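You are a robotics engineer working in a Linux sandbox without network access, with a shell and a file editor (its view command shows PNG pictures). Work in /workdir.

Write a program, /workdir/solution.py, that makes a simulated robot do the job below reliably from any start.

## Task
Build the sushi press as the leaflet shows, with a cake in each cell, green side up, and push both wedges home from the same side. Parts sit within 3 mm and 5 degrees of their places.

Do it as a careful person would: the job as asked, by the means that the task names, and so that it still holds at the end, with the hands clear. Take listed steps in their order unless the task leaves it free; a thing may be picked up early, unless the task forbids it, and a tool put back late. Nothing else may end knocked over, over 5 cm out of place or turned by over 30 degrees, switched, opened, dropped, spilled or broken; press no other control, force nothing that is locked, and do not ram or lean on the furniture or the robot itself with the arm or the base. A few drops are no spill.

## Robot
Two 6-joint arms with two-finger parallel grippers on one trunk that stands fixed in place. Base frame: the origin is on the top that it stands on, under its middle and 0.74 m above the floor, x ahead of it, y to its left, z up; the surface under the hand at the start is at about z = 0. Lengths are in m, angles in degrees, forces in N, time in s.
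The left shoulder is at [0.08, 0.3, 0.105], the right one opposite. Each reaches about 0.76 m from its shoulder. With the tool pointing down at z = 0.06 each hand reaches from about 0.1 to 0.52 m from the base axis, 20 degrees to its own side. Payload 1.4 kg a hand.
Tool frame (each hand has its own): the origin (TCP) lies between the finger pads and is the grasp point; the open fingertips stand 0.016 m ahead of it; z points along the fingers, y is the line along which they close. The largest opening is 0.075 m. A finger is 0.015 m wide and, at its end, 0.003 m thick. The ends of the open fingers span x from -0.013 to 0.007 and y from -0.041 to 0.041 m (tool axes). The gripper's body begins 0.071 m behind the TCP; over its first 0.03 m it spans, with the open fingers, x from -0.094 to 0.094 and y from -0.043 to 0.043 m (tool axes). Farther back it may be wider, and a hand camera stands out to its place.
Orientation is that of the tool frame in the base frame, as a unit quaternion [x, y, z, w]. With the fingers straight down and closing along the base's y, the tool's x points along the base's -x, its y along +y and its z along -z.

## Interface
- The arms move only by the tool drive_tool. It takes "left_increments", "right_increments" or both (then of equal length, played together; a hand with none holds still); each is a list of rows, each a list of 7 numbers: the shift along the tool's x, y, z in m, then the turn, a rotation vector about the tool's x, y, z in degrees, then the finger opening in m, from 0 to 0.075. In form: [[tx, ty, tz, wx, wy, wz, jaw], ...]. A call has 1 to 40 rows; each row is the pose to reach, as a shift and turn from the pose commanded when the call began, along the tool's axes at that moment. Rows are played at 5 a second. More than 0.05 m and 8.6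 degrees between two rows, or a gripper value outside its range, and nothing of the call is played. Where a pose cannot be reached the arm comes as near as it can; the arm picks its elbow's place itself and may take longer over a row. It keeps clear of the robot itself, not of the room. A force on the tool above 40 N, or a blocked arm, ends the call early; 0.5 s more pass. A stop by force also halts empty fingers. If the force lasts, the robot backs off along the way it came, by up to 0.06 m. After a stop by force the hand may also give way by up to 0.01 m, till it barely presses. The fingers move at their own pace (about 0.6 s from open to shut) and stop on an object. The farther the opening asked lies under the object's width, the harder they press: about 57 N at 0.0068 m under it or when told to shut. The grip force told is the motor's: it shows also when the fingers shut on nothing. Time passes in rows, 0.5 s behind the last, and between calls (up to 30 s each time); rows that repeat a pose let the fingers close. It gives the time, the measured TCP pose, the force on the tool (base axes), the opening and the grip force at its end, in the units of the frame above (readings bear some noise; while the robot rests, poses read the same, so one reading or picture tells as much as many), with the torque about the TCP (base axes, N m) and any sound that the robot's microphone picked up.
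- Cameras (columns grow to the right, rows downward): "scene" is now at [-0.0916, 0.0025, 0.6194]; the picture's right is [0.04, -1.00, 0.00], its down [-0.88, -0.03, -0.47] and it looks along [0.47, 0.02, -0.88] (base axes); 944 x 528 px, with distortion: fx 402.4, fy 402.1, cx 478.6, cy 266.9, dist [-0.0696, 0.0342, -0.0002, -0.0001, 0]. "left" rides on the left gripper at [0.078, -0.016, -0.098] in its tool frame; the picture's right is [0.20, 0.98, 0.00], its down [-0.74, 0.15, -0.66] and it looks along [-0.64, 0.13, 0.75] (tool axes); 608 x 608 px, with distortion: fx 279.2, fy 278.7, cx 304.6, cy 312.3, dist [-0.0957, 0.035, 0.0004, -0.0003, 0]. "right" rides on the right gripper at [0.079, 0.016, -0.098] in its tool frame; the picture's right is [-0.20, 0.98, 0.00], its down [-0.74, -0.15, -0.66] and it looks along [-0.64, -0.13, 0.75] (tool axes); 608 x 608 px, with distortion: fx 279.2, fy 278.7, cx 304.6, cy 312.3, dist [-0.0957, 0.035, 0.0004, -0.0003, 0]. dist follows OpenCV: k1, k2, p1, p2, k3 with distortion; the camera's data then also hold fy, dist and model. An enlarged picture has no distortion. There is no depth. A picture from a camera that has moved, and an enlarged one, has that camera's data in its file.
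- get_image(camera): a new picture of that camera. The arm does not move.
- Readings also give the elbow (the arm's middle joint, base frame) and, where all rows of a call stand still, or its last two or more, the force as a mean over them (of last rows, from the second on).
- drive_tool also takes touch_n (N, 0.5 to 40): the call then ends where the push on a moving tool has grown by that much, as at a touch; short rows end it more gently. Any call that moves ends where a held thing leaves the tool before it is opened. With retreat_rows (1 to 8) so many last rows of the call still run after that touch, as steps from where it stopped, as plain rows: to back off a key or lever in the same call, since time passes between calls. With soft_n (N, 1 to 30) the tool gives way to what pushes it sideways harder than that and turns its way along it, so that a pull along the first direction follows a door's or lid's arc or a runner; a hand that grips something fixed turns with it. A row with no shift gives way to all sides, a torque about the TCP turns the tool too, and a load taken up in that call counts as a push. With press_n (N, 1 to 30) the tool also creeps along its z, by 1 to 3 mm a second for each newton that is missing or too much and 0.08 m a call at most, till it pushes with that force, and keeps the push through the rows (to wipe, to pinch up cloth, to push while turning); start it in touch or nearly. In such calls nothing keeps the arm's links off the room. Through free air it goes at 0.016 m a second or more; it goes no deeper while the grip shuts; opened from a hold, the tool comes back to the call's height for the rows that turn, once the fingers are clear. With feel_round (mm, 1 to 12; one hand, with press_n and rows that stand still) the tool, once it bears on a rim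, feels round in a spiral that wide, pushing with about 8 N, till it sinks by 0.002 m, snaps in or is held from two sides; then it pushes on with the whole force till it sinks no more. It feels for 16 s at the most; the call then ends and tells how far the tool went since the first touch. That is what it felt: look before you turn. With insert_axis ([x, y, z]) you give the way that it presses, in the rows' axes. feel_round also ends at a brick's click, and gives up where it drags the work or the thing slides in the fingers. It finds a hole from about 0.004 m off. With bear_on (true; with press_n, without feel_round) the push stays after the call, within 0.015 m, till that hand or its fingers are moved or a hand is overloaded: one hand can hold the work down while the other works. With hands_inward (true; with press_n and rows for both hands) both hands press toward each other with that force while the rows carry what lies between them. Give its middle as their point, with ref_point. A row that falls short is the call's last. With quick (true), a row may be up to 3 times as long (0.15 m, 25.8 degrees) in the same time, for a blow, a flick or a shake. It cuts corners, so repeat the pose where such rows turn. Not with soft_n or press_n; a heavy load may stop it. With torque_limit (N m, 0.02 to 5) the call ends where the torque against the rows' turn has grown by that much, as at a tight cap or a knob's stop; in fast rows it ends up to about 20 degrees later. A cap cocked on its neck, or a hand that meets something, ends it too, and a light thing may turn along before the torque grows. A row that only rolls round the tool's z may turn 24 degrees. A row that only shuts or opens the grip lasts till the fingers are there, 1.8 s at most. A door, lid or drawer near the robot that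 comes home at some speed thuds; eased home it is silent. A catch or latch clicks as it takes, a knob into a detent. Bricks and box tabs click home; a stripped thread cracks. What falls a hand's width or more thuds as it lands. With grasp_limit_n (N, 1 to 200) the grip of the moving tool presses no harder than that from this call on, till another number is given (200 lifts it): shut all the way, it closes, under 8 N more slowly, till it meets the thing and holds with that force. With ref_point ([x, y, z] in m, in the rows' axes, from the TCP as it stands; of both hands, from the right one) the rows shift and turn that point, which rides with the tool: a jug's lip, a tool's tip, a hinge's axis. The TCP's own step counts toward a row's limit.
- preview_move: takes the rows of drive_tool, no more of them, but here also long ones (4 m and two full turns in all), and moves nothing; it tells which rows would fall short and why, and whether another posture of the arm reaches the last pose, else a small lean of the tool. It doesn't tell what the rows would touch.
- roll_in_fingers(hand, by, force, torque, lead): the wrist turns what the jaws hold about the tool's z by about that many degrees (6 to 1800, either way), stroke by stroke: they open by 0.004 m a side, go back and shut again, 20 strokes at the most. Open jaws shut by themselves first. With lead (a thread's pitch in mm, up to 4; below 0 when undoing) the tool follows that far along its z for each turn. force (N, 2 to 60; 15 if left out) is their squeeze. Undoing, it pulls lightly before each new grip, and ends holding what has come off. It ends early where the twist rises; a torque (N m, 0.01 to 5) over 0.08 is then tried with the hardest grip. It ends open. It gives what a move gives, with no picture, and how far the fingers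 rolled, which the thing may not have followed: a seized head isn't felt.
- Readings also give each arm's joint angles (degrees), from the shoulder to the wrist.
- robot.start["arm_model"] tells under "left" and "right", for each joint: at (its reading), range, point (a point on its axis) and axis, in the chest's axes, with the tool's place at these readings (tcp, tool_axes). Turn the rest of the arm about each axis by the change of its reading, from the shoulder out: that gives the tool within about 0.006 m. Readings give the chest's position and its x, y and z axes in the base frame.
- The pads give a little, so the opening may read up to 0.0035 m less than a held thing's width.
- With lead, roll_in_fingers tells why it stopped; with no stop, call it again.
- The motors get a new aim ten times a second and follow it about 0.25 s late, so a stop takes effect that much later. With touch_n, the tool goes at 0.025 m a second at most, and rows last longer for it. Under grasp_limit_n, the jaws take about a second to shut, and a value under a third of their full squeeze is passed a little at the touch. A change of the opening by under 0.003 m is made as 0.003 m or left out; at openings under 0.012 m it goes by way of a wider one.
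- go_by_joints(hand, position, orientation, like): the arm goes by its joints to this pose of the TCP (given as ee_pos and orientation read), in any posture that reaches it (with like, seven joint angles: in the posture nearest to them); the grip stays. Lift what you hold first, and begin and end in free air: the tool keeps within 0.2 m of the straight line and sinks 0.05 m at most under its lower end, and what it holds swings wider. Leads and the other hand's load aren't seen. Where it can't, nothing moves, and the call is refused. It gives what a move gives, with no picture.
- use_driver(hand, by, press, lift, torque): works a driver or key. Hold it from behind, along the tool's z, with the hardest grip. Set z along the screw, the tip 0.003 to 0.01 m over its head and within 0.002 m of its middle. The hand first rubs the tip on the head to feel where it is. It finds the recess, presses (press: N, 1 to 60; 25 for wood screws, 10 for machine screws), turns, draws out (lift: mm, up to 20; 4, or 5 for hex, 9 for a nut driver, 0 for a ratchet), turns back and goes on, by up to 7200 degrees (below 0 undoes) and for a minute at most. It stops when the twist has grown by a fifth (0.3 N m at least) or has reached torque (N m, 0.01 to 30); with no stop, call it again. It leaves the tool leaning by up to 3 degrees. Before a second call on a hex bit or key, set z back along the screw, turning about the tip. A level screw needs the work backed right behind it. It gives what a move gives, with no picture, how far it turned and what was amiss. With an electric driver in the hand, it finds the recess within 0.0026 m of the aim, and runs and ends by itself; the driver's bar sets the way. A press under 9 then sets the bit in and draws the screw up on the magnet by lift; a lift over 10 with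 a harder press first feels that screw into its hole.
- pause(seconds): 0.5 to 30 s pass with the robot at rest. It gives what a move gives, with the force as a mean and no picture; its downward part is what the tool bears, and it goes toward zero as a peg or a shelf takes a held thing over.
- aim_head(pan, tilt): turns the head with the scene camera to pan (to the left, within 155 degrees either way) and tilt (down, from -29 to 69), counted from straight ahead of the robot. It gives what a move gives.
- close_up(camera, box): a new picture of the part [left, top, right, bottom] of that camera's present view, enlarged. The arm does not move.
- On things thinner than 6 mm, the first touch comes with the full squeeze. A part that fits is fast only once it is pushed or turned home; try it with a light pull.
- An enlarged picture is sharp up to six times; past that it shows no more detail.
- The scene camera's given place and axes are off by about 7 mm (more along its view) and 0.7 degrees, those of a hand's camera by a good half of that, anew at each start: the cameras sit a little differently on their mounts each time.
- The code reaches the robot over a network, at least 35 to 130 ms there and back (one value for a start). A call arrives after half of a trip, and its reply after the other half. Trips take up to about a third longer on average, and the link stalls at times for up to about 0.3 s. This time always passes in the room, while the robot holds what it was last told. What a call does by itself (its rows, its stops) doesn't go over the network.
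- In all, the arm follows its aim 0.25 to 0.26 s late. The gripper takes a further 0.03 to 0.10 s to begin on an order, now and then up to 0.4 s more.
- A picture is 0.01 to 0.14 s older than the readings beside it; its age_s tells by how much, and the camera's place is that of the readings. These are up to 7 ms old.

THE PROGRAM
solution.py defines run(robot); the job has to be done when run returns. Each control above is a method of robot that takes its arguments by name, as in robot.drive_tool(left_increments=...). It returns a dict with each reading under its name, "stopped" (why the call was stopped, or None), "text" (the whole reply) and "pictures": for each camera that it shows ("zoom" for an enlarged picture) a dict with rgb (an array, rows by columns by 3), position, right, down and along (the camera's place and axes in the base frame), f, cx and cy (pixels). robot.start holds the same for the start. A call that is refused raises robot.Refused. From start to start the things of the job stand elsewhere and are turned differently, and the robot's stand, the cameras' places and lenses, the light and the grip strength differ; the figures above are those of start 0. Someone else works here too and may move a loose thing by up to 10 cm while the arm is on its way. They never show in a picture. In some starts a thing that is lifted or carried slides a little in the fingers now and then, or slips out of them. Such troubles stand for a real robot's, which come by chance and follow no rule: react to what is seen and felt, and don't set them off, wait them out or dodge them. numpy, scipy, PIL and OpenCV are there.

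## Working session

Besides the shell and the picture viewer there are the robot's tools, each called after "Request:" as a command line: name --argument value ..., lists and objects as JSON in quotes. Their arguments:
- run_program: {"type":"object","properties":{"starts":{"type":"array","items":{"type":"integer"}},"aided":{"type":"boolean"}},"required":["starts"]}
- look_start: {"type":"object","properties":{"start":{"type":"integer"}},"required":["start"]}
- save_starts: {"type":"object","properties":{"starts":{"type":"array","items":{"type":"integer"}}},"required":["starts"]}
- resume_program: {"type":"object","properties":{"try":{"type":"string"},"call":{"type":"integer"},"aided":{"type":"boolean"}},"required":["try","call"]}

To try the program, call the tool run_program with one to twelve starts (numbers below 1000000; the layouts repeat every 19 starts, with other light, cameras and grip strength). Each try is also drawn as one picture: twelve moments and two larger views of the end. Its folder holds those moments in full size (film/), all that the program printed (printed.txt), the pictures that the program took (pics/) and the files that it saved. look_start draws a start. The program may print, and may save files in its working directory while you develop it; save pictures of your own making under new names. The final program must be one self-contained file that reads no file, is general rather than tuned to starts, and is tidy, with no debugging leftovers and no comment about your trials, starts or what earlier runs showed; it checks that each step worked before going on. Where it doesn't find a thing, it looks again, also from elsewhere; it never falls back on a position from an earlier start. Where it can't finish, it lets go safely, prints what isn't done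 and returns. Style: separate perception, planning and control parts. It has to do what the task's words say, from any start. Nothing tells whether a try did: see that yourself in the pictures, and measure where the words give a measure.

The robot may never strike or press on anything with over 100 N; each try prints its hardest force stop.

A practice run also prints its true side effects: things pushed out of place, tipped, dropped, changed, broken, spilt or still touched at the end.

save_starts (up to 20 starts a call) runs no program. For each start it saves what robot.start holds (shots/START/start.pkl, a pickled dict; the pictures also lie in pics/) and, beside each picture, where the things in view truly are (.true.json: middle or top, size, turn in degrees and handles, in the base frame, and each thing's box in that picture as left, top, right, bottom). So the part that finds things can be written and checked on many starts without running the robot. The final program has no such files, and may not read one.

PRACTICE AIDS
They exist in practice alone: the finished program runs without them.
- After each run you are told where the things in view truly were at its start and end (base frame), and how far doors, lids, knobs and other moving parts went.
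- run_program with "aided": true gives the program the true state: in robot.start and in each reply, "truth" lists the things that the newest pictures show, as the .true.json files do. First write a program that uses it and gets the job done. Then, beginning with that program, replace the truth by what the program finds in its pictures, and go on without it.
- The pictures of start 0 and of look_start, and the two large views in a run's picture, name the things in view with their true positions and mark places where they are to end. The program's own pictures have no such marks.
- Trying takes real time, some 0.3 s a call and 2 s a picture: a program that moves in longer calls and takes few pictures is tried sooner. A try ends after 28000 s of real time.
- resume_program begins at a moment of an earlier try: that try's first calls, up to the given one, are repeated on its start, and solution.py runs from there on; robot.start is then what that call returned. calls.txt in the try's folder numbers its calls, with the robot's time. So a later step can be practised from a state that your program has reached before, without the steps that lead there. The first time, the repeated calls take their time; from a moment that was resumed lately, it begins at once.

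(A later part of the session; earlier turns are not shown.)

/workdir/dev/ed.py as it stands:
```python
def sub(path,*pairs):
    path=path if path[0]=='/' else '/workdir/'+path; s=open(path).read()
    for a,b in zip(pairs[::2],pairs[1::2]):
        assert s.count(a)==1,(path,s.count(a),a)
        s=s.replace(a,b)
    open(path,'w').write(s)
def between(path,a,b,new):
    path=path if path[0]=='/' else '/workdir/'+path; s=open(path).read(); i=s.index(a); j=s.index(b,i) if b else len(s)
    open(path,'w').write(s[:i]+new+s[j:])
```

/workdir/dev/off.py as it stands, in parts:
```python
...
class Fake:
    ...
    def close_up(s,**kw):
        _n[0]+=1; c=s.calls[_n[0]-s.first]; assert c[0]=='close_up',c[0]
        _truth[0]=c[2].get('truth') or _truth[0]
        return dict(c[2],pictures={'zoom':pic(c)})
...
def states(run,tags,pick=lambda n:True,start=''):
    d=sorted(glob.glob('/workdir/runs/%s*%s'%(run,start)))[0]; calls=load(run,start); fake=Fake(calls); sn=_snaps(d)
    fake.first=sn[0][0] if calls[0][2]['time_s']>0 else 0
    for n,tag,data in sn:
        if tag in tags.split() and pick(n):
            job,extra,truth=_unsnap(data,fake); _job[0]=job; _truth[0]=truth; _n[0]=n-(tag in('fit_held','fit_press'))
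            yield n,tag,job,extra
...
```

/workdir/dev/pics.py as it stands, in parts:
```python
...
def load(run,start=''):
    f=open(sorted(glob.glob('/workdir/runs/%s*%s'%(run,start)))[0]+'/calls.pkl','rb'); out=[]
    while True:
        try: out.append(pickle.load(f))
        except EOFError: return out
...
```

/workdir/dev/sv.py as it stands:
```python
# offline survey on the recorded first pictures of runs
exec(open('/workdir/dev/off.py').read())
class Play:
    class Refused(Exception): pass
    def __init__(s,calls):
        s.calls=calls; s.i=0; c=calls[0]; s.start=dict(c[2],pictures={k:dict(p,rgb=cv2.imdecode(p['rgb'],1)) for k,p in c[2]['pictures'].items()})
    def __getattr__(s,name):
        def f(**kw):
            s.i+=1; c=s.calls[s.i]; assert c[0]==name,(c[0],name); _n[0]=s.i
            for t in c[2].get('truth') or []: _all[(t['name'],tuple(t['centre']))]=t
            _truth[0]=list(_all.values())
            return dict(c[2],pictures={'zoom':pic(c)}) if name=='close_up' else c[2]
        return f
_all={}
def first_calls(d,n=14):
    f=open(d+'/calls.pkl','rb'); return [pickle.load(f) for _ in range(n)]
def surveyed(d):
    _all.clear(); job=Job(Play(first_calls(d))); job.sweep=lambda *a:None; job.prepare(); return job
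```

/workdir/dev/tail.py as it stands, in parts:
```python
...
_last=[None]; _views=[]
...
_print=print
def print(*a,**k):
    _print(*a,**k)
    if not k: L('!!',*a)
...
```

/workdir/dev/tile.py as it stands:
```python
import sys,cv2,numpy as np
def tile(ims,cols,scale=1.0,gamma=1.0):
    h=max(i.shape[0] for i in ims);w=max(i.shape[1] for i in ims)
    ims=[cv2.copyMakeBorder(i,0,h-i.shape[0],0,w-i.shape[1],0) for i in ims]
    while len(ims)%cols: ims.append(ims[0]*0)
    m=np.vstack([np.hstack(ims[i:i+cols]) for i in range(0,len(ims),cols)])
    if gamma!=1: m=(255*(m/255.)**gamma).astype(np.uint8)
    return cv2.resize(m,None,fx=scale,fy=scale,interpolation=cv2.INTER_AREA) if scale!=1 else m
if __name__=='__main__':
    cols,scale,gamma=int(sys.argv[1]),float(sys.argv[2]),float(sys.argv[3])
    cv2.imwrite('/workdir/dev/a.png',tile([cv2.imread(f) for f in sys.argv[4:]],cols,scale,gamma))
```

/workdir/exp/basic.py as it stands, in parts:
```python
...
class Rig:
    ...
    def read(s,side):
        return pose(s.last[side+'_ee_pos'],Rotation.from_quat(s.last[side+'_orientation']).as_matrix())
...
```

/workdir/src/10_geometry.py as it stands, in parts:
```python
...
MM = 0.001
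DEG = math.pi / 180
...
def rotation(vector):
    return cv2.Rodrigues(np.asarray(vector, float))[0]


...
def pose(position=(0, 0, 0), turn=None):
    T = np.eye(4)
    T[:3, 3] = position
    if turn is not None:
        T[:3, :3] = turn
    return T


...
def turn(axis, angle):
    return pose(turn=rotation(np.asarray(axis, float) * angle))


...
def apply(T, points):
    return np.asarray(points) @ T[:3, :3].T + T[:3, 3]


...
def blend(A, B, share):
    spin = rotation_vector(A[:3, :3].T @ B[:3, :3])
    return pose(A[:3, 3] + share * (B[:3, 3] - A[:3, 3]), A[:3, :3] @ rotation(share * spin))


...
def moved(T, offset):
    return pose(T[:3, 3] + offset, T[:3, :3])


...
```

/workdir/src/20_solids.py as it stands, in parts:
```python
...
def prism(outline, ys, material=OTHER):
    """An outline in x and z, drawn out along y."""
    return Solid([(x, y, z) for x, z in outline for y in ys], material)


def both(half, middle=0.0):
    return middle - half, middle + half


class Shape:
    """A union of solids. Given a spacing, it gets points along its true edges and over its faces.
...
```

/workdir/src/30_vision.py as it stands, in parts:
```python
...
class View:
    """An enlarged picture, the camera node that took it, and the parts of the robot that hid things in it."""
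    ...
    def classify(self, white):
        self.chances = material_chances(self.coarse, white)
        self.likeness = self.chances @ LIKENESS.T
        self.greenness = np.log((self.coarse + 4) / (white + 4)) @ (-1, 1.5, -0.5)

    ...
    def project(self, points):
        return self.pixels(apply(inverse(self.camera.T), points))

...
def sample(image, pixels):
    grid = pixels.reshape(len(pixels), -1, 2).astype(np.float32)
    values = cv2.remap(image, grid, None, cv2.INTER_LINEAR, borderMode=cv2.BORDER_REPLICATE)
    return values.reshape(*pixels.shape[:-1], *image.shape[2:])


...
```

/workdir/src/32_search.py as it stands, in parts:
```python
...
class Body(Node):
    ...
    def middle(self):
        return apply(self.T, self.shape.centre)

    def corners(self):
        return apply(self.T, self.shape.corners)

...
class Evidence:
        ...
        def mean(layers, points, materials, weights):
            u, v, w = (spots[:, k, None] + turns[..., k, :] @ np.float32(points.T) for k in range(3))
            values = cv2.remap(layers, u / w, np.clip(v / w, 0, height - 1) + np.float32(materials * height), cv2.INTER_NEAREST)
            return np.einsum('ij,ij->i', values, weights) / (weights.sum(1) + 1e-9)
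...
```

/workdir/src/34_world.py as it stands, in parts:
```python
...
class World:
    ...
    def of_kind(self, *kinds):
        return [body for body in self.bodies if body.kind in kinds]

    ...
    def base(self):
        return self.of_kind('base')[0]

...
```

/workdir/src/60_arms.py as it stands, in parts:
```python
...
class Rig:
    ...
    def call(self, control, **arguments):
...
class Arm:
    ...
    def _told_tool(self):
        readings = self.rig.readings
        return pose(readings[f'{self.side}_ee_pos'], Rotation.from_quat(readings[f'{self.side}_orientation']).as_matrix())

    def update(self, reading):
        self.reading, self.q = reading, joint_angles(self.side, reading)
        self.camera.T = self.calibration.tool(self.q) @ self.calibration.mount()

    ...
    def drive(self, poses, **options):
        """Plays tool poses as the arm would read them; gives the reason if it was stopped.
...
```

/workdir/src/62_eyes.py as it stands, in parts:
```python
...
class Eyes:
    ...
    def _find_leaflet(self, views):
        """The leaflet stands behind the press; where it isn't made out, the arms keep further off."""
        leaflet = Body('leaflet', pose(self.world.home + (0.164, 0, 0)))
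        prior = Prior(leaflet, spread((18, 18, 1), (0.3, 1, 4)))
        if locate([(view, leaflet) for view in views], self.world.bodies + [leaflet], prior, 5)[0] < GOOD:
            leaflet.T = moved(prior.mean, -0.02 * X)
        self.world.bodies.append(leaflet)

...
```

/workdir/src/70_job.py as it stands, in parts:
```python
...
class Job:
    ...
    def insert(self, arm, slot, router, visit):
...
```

View /workdir/dev/a.png

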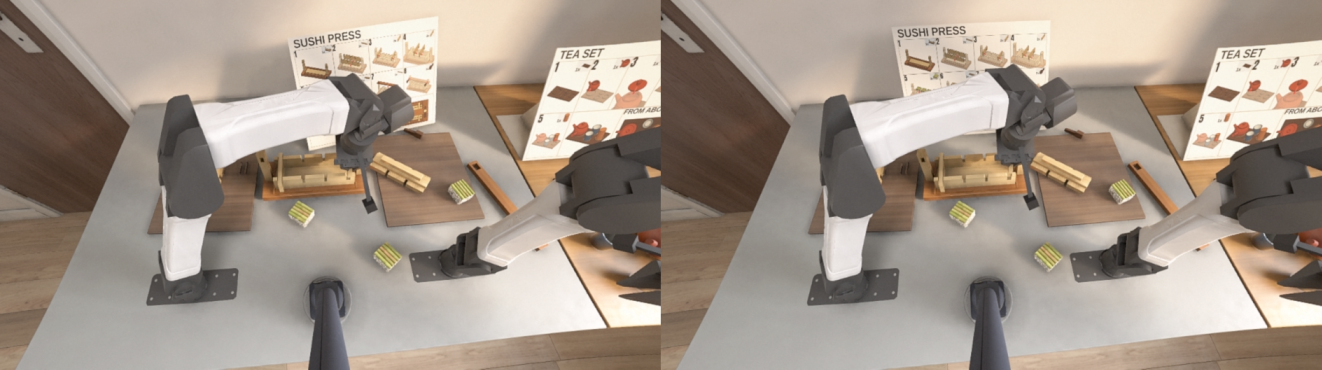

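```bash
cd /workdir && cat > dev/patch.py <<'EOF'
import sys; sys.path.insert(0,'/workdir')
from dev.pics import load
calls=load('029','start1'); arm=job.arms['left']; rob=job.rig.robot
def P(p): return pose(p['left_ee_pos'],Rotation.from_quat(p['left_orientation']).as_matrix())
job.rig.call('drive_tool',**calls[159][1]); T0=P(calls[159][2])
arm.update(arm._told_tool()); arm.command=arm.reading
Ts=[T0@pose(r[:3],rotation(np.array(r[3:6])*DEG)) for r in calls[160][1]['left_increments']]
def sh(d): return [moved(T,(d*min(1,k/4,(20-k)/6),0,0)) for k,T in enumerate(Ts)]
def leaf():
    r=rob.close_up(camera='scene',box=[0,0,944,528]); t=[t for t in r['truth'] if 'press leaflet' in t['name']]
    return t and t[0]['centre'], r['pictures']['zoom']['rgb'][:150,330:650].astype(float)
ref=leaf()[1]
for mode,d in [('slow',5),('slow',10),('fast',-15),('fast',-10),('fast',-5),('slow',15),('slow',20),('slow',25),('slow',30)]:
    path=sh(d*MM)
    if mode=='fast': arm.drive(path)
    else:
        for T in path[:13]: arm.drive([blend(arm.command,T,.5),T])
        arm.drive(path[13:])
    arm.drive(sh(-0.035)[::-1]+[T0])
    c,im=leaf(); diff=np.abs(im-ref).mean(); print(mode,d,c,'%.1f'%diff)
    if (c and abs(c[1]+0.01)>0.003) or diff>8: break
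STOP=True
EOF
```

```text
(no output)
```

Request:
resume_program --try "029_start1" --call 157 --aided true

```text
start 1: the program ran to its end; ended at 406 s after 18 calls; force stops 0; side effects: sushi end1 is still touched; picture: runs/033_start1/film.png
truly, at the start (base frame, m): sushi press base middle [0.325, 0.01, 0.07], turned -90.0 degrees; long mould wall middle [0.22, 0.307, 0.03], turned -92.0 degrees; thick end wall middle [0.415, 0.505, 0.019], turned -35.0 degrees; thin divider middle [0.38, 0.331, 0.027], turned -2.0 degrees; long mould wall middle [0.278, 0.305, 0.03], turned -92.0 degrees; thick end wall middle [0.479, 0.363, 0.024], turned 174.0 degrees; thin divider middle [0.377, 0.271, 0.027], turned -2.0 degrees; knotweed sushi cake middle [0.215, 0.049, 0.015], turned 142.0 degrees; knotweed sushi cake middle [0.088, -0.145, 0.015], turned -53.0 degrees; knotweed sushi cake middle [0.239, -0.373, 0.023], turned -69.0 degrees; pressing lid middle [0.317, -0.224, 0.027], turned 51.0 degrees; cross bar middle [0.206, -0.491, 0.007], turned -162.0 degrees; wedge middle [0.463, -0.3, 0.018], turned -38.0 degrees; wedge middle [0.431, -0.103, 0.01], turned 165.0 degrees; sushi mould board middle [0.32, 0.303, 0.008], turned -92.0 degrees; sushi cake board middle [0.315, -0.292, 0.004], turned -90.0 degrees
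truly, at the end (base frame, m): sushi press base middle [0.325, 0.01, 0.07], turned -90.0 degrees; long mould wall middle [0.358, 0.011, 0.044], turned 90.0 degrees; thick end wall middle [0.326, 0.097, 0.047], turned 180.0 degrees; thin divider middle [0.38, 0.331, 0.027], turned -2.0 degrees; long mould wall middle [0.292, 0.011, 0.044], turned 90.0 degrees; thick end wall middle [0.479, 0.361, 0.086], turned 175.0 degrees; thin divider middle [0.377, 0.271, 0.027], turned -2.0 degrees; knotweed sushi cake middle [0.215, 0.049, 0.015], turned 142.0 degrees; knotweed sushi cake middle [0.088, -0.145, 0.015], turned -53.0 degrees; knotweed sushi cake middle [0.239, -0.373, 0.023], turned -69.0 degrees; pressing lid middle [0.317, -0.224, 0.027], turned 51.0 degrees; cross bar middle [0.206, -0.491, 0.007], turned -162.0 degrees; wedge middle [0.463, -0.3, 0.018], turned -38.0 degrees; wedge middle [0.431, -0.103, 0.01], turned 165.0 degrees; sushi mould board middle [0.32, 0.303, 0.008], turned -92.0 degrees; blue tea bowl middle [-0.023, -0.72, 0.023], turned -90.0 degrees
slow 5 [] 36.8
```

```bash
cd /workdir && python3 dev/tile.py 2 0.7 0.8 $(ls runs/033_start1/pics/*zoom.png | tail -2)
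```

```text
(no output)
```

View /workdir/dev/a.png

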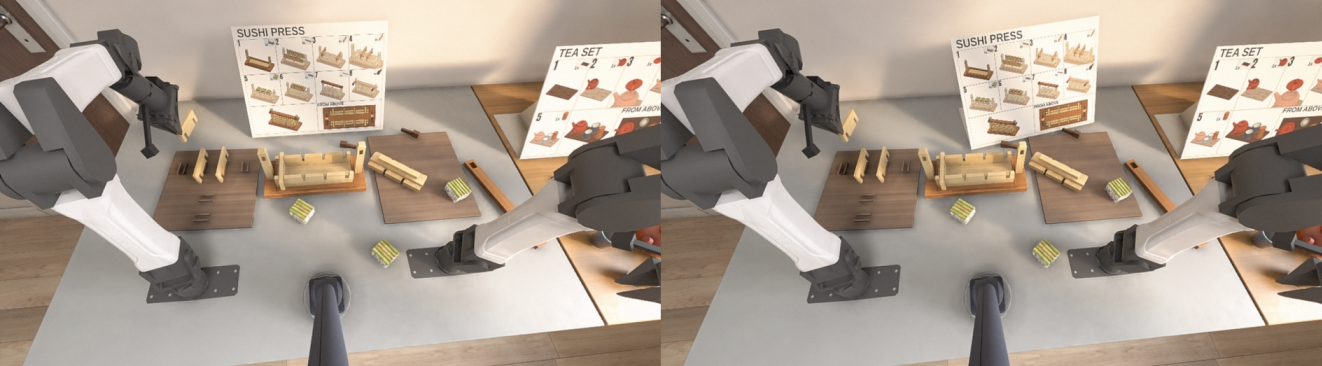

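```bash
cd /workdir && cat > dev/lf.py <<'EOF'
exec(open('/workdir/dev/off.py').read())
_log=open('/dev/null','w')
calls=load('029','start1')
_print([t for t in calls[58][2]['truth'] if 'leaflet' in t['name']])
n,tag,job,extra=list(states('029','put',lambda n:n==157,'start1'))[0]
arm=job.arms['left']; leaf=job.world.of_kind('leaflet')[0]
c30=load('030','start1'); 
for c in c30:
    p=c[2]
    if c[0]=='drive_tool':
        arm.update(pose(p['left_ee_pos'],Rotation.from_quat(p['left_orientation']).as_matrix()))
    elif c[0]=='get_image':
        t=min((t for t in p['truth'] if 'end wall' in t['name']),key=lambda t:np.linalg.norm(t['centre']-arm.held.middle()))
        cs=arm.held.corners(); far=cs[np.argsort(-(cs[:,0]-0.577*cs[:,2]))[0]]
        _print('model',arm.held.middle()/MM,'true',t['centre'],t['size'],t['yaw'],t['tilt'],'far corner',far/MM,'gap to true face %.0f'%((590-.577*(133-far[2]/MM)-far[0]/MM)*.866))
EOF
python3 dev/lf.py | cut -c1-330
```

```text
[{'name': 'sushi press leaflet', 'centre': [0.59, -0.01, 0.133], 'size': [0.42, 0.193, 0.265], 'yaw': -90.0, 'tilt': 0, 'foot_top_z': [0.0, 0.265]}]
model [496.7 298.3 112.3] true [0.499, 0.3, 0.112] [0.1, 0.01, 0.038] 178.0 5 far corner [545.1 301.3  89.3] gap to true face 17
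model [497.8 268.3 117.1] true [0.5, 0.27, 0.117] [0.1, 0.01, 0.038] 179.0 5 far corner [546.2 272.   94.1] gap to true face 18
model [497.7 239.6 116.8] true [0.5, 0.241, 0.117] [0.1, 0.01, 0.038] 179.0 5 far corner [546.  243.7  93.6] gap to true face 18
model [492.6 207.7 114.8] true [0.495, 0.209, 0.115] [0.1, 0.01, 0.038] 179.0 6 far corner [540.6 211.8  91. ] gap to true face 22
model [485.7 174.7 114.8] true [0.488, 0.176, 0.115] [0.1, 0.01, 0.038] 179.0 6 far corner [533.5 179.2  90.7] gap to true face 28
model [476.  139.  111.9] true [0.478, 0.14, 0.112] [0.1, 0.01, 0.038] 180.0 6 far corner [523.8 143.9  87.9] gap to true face 35
model [463.1 105.4 110. ] true [0.465, 0.107, 0.11] [0.1, 0.01, 0.038] -180.0 6 far corner [510.9 100.8  86. ] gap to true face 45
model [447.   72.3 109.8] true [0.45, 0.075, 0.11] [0.1, 0.01, 0.038] -179.0 6 far corner [494.9  67.9  85.8] gap to true face 59
```

```bash
cd /workdir && cat > dev/lf.py <<'EOF'
exec(open('/workdir/dev/off.py').read())
_log=open('/dev/null','w')
ims=[]
for run,st,C,yaw in (('029','start1',(590,-10),0),('029','start3',(624,20),3)):
    calls=load(run,st)
    n,tag,job,extra=next(states(run,'pick',lambda n:True,st))
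    i=[k for k in range(12) if calls[k][0]=='close_up' and calls[k][1]['box'][2]-calls[k][1]['box'][0]>900][0]
    v=View(pic(calls[i]),job.eyes.scene,[],0); leaf=job.world.of_kind('leaflet')[0]
    tb=[t for t in calls[i][2]['truth'] if t['name']=='sushi press base'][0]; e=(job.world.base.middle()-tb['centre'])*(1,1,0)
    S=3; im=cv2.resize(v.rgb[...,::-1],None,fx=S,fy=S,interpolation=cv2.INTER_CUBIC)
    def poly(P,c): cv2.polylines(im,[np.round((v.project(P)+.5)*S).astype(np.int32)],True,c,1,cv2.LINE_AA)
    poly(apply(leaf.T,np.array([(0,-210,0),(0,210,0),(149,210,258),(149,-210,258)])*MM),(255,0,0))
    T=pose(np.r_[C,0]*MM+e)@turn(Z,yaw*DEG)
    poly(apply(T,np.array([(-96.5,-210,0),(-96.5,210,0),(-96.5+135,210,265),(-96.5+135,-210,265)])*MM),(0,0,255))
    px=v.project(leaf.corners())*S; a,b=np.maximum(px.min(0)-50,0).astype(int),(px.max(0)+50).astype(int); ims.append(im[a[1]:b[1],a[0]:b[0]]); _print(e/MM,leaf.T[:3,3]/MM,(T@pose((-.0965,0,0)))[:3,3]/MM)
cv2.imwrite('/workdir/dev/a.png',tile(ims,2,1))
EOF
python3 dev/lf.py | cut -c1-330
```

```text
[-1.7 -2.1  0. ] [507.2  -6.9   0.5] [491.8 -12.1   0. ]
[-1.2 -4.2  0. ] [544.   14.1   0.3] [526.4  10.8   0. ]
```

View /workdir/dev/a.png

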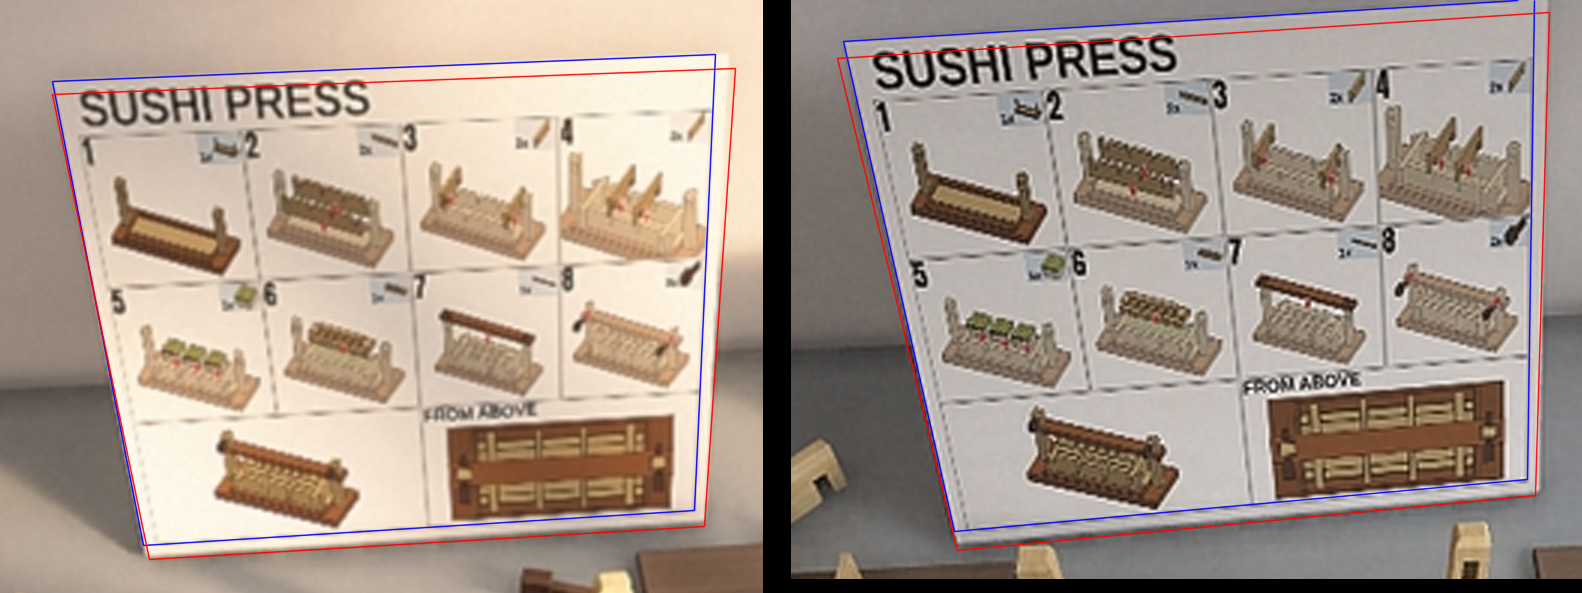

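```bash
cd /workdir && sed -n 60,83p src/24_shapes.py; grep -n "^def prism" -A8 src/*.py; grep -n "^class Shape" -A62 src/20_solids.py | head -90
```

```text
    stalks = [prism(zip(8.72 * k + 4.3 * np.cos(angles), 25.55 + 4.25 * np.sin(angles)), both(24.3), GREEN) for k in range(-2, 3)]
    return [block(both(22.3), both(24.6), (0, 23), RICE)] + stalks


CROSS_NOTCHES = [(-GROOVE_Y, 11.2), (GROOVE_Y, 11.2)]
LONG_NOTCHES = [(-END_WALL_X, 11.2), (-DIVIDER_X, 7.2), (DIVIDER_X, 7.2), (END_WALL_X, 11.2)]
BOARD_TOP = 8
SHAPES = {'base': Shape(base_solids(), 2.5 * MM),
          'long wall': Shape(wall_solids(206, 10, 44, LONG_NOTCHES, True), 2 * MM),
          'end wall': Shape(wall_solids(100, 10, 38, CROSS_NOTCHES, False), 2 * MM),
          'divider': Shape(wall_solids(100, 6, 38, CROSS_NOTCHES, False), 2 * MM),
          'cake': Shape(cake_solids(), 2 * MM, crispness=0.8),
          'lid': Shape(lid_solids(), 2 * MM),
          'bar': Shape(bar_solids(), 2 * MM),
          'wedge': Shape(wedge_solids(), 1 * MM),
          'mould board': Shape([block(both(130), both(130), (0, BOARD_TOP), BOARD)], 5 * MM),
          'cake board': Shape([block(both(130), both(150), (0, BOARD_TOP), BOARD)], 5 * MM),
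          'leaflet': Shape([prism([(0, 0), (3, 0), (149, 258), (152, 258)], both(210))], 6 * MM)}
RACKS = Shape([block(both(21, 58), both(3, y + s * (6.5 if abs(y) < 60 else 8.5)), (0, 16)) for y in (-90, -30, 30, 90) for s in (-1, 1)]
              + [block(both(3, x + s * 8.5), both(21), (0, 16)) for x in (-100, -42) for s in (-1, 1)])
LEAFLET_STAND = Shape([prism([(-5, 0), (144, 264), (200, 264), (200, 0)], both(216))])

# The ways in which each kind of part can lie, the usual one first, with the quarter turns that it takes to right it.
UPRIGHT, ON_FACE, ON_END, OVERTURNED = np.eye(4), turn(X, 90 * DEG), turn(Y, 90 * DEG), turn(X, math.pi)
src/20_solids.py:34:def prism(outline, ys, material=OTHER):
src/20_solids.py-35-    """An outline in x and z, drawn out along y."""
src/20_solids.py-36-    return Solid([(x, y, z) for x, z in outline for y in ys], material)
src/20_solids.py-37-
src/20_solids.py-38-
src/20_solids.py-39-def both(half, middle=0.0):
src/20_solids.py-40-    return middle - half, middle + half
src/20_solids.py-41-
src/20_solids.py-42-
43:class Shape:
44-    """A union of solids. Given a spacing, it gets points along its true edges and over its faces.
45-
46-    Crispness tells how well these edges show in pictures, against those of planed wood.
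47-    """
48-
49-    def __init__(self, solids, spacing=None, crispness=1.0):
50-        self.solids, self.crispness = solids, crispness
51-        most = max(len(s.planes) for s in solids)
52-        self.planes = np.array([np.vstack([s.planes] + [s.planes[:1]] * (most - len(s.planes))) for s in solids])
53-        self.materials = np.array([s.material for s in solids])
54-        self.corners = np.vstack([s.corners for s in solids])
55-        self.low, self.high = self.corners.min(0), self.corners.max(0)
56-        self.centre, self.radius = (self.low + self.high) / 2, np.linalg.norm(self.high - self.low) / 2
57-        if spacing:
58-            self._find_edges(spacing)
59-            self._find_faces()
60-
61-    def material_at(self, points):
62-        inside = ((points @ self.planes[..., :3].reshape(-1, 3).T).reshape(len(points), *self.planes.shape[:2])
63-                  + self.planes[..., 3]).max(2) < 0
64-        return np.where(inside.any(1), self.materials[inside.argmax(1)], -1)
65-
66-    def _find_edges(self, spacing):
67-        """Keeps the solids' edges that are creases or borders between materials in the union."""
68-        angles = (np.arange(48) + 0.5) * 2 * math.pi / 48
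69-        found, taken = [], set()
70-        for a, b in (edge for solid in self.solids for edge in solid.edges()):
71-            length = np.linalg.norm(b - a)
72-            count, tangent = round(length / spacing - 0.2), (b - a) / length
73-            if count < 1:
74-                continue
75-            u = unit(np.cross(tangent, Z if abs(tangent[2]) < 0.9 else X))
76-            ring = np.outer(np.cos(angles), u) + np.outer(np.sin(angles), np.cross(tangent, u))
77-            points = a + np.outer((np.arange(count) + 0.5) / count, b - a)
78-            around = self.material_at((points[:, None] + 0.15 * MM * ring).reshape(-1, 3)).reshape(count, -1)
79-            for point, material in zip(points, around):
80-                full = material >= 0
81-                starts, ends = np.nonzero(full & ~np.roll(full, 1))[0], np.nonzero(full & ~np.roll(full, -1))[0]
82-                key = tuple(np.round(point / (0.5 * spacing))) + tuple(np.round(np.abs(tangent), 1)) + (full.sum(),)
83-                if len(starts) != 1 or key in taken:
84-                    continue
85-                i, j = starts[0], ends[0]
86-                if full.sum() != 24 or material[i] != material[j]:
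87-                    taken.add(key)
88-                    found.append((point, tangent, (unit(ring[i] + ring[i - 1]), unit(ring[j] + ring[(j + 1) % 48])),
89-                                  (-np.cross(tangent, ring[i]), np.cross(tangent, ring[j])),
90-                                  (material[i], material[j])))
91-        self.points, self.tangents, self.flanks, self.normals, self.flank_materials = map(np.array, zip(*found))
92-        self.blunt = (self.normals[:, 0] * self.normals[:, 1]).sum(1) > math.cos(55 * DEG)
93-        self.blunt &= self.flank_materials[:, 0] == self.flank_materials[:, 1]
94-        self.convex = (self.normals[:, 0] * self.flanks[:, 1]).sum(1) < -0.1
95-
96-    def _find_faces(self, count=400):
97-        """Scatters points evenly over the outside of the union."""
98-        rng = np.random.default_rng(0)
99-        facets = np.concatenate([s.facets for s in self.solids])
100-        normals = np.concatenate([s.facet_normals for s in self.solids])
101-        areas = np.linalg.norm(np.cross(facets[:, 1] - facets[:, 0], facets[:, 2] - facets[:, 0]), axis=1)
102-        which = rng.choice(len(facets), count, p=areas / areas.sum())
103-        points = np.einsum('nk,nki->ni', rng.dirichlet(np.ones(3), count), facets[which])
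104-        outside = self.material_at(points + 0.3 * MM * normals[which]) < 0
105-        self.face_points, self.face_normals = points[outside], normals[which][outside]
```

```bash
cd /workdir && python3 - <<'EOF'
import sys; sys.path.insert(0,'dev')
from ed import *
sub('src/24_shapes.py',"""Shape([prism([(0, 0), (3, 0), (149, 258), (152, 258)], both(210))], 6 * MM)}""","""Shape([leaning_panel((0, 305), 210, 0), leaning_panel((13, 268), 199, 1)], 6 * MM)}""",
"""LEAFLET_STAND = Shape([prism([(-5, 0), (144, 264), (200, 264), (200, 0)], both(216))])""","""LEAFLET_STAND = Shape([prism([(-4, 0), (148, 268), (200, 268), (200, 0)], both(216))])""",
"""CROSS_NOTCHES = [""","""def leaning_panel(span, half_width, proud):
    \"\"\"A stretch of the leaflet, measured up its slope. Its printed frame shows like the rim of a panel that stands proud.\"\"\"
    return prism([(0.5 * s + depth, 0.866 * s) for s in span for depth in (-proud, 2)], both(half_width))


CROSS_NOTCHES = [""")
sub('src/62_eyes.py',"pose(self.world.home + (0.164, 0, 0))","pose(self.world.home + (0.16, 0, 0))")
EOF
cat > dev/lf.py <<'EOF'
exec(open('/workdir/dev/sv.py').read())
_log=open('/dev/null','w')
ims=[]
for run in ('029_start1','029_start3','029_start0','029_start4','027_start5','027_start6','026_start2'):
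    calls=load(run); tl=[t for c in calls[:150] for t in c[2].get('truth') or [] if 'press leaflet' in t['name']]
    if run[:3]=='029' and run[-1] in '13' or True:
        n,tag,job,extra=next(states(run[:3],'pick',lambda n:True,run[4:]))
        ks=[k for k in range(12) if calls[k][0]=='close_up'][:6]
        vs=[]
        for k in ks:
            v=View(pic(calls[k]),job.eyes.scene,[],0); v.classify(np.median(job.eyes.whites['scene'],axis=0)); vs.append(v)
        job.world.bodies.remove(job.world.of_kind('leaflet')[0]); job.eyes._find_leaflet(vs); leaf=job.world.of_kind('leaflet')[0]
        tb=[t for t in calls[ks[0]][2]['truth'] if t['name']=='sushi press base'][0]; e=(job.world.base.middle()-tb['centre'])*(1,1,0)
        _print(run,_last[0],'foot',(leaf.T[:3,3]-job.world.home)/MM,'yaw %.1f'%(math.atan2(leaf.T[1,0],leaf.T[0,0])/DEG),tl and ((apply(leaf.T,np.array((.0965,0,.133)))-e-tl[0]['centre'])/MM,tl[0]['yaw']+90))
        v=vs[0]; ys,ss=np.meshgrid(np.arange(230,-230,-1.),np.arange(325,-20,-1.))
        im=sample(v.rgb,v.project(apply(leaf.T,np.stack([.5*ss,ys,.866*ss],-1)*MM)))[...,::-1].copy()
        cv2.rectangle(im,(20,20),(440,325),(0,0,255),1); cv2.rectangle(im,(31,57),(429,312),(255,0,0),1); ims.append(im)
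cv2.imwrite('/workdir/dev/a.png',tile(ims,4,.85))
EOF
python3 dev/lf.py | cut -c1-330
```

```text
029_start1 0.63/754 foot [161.7 -23.5   2. ] yaw 0.1 (array([-4.6,  1. ,  3.2]), 0.0)
029_start3 0.68/711 foot [139.    0.9   1.9] yaw 2.4 (array([-4. , -2.3,  2.9]), 3.0)
029_start0 0.68/754 foot [160.   23.1   1.1] yaw 0.2 (array([-3. , -1.2,  1.7]), 0.0)
029_start4 0.70/730 foot [151.3  14.4   1.8] yaw 0.5 (array([-4.2,  1. ,  2.5]), 0.0)
027_start5 0.68/827 foot [164.5 -25.    1.4] yaw -0.3 (array([-5. , -3.2,  2. ]), 0.0)
027_start6 0.69/754 foot [160.9  -2.8   1.4] yaw -0.9 (array([-4.1, -3.2,  2.1]), 0.0)
026_start2 0.66/844 foot [172.3   4.5   0.2] yaw 0.5 (array([-4. ,  2.3,  0.2]), 0.0)
```

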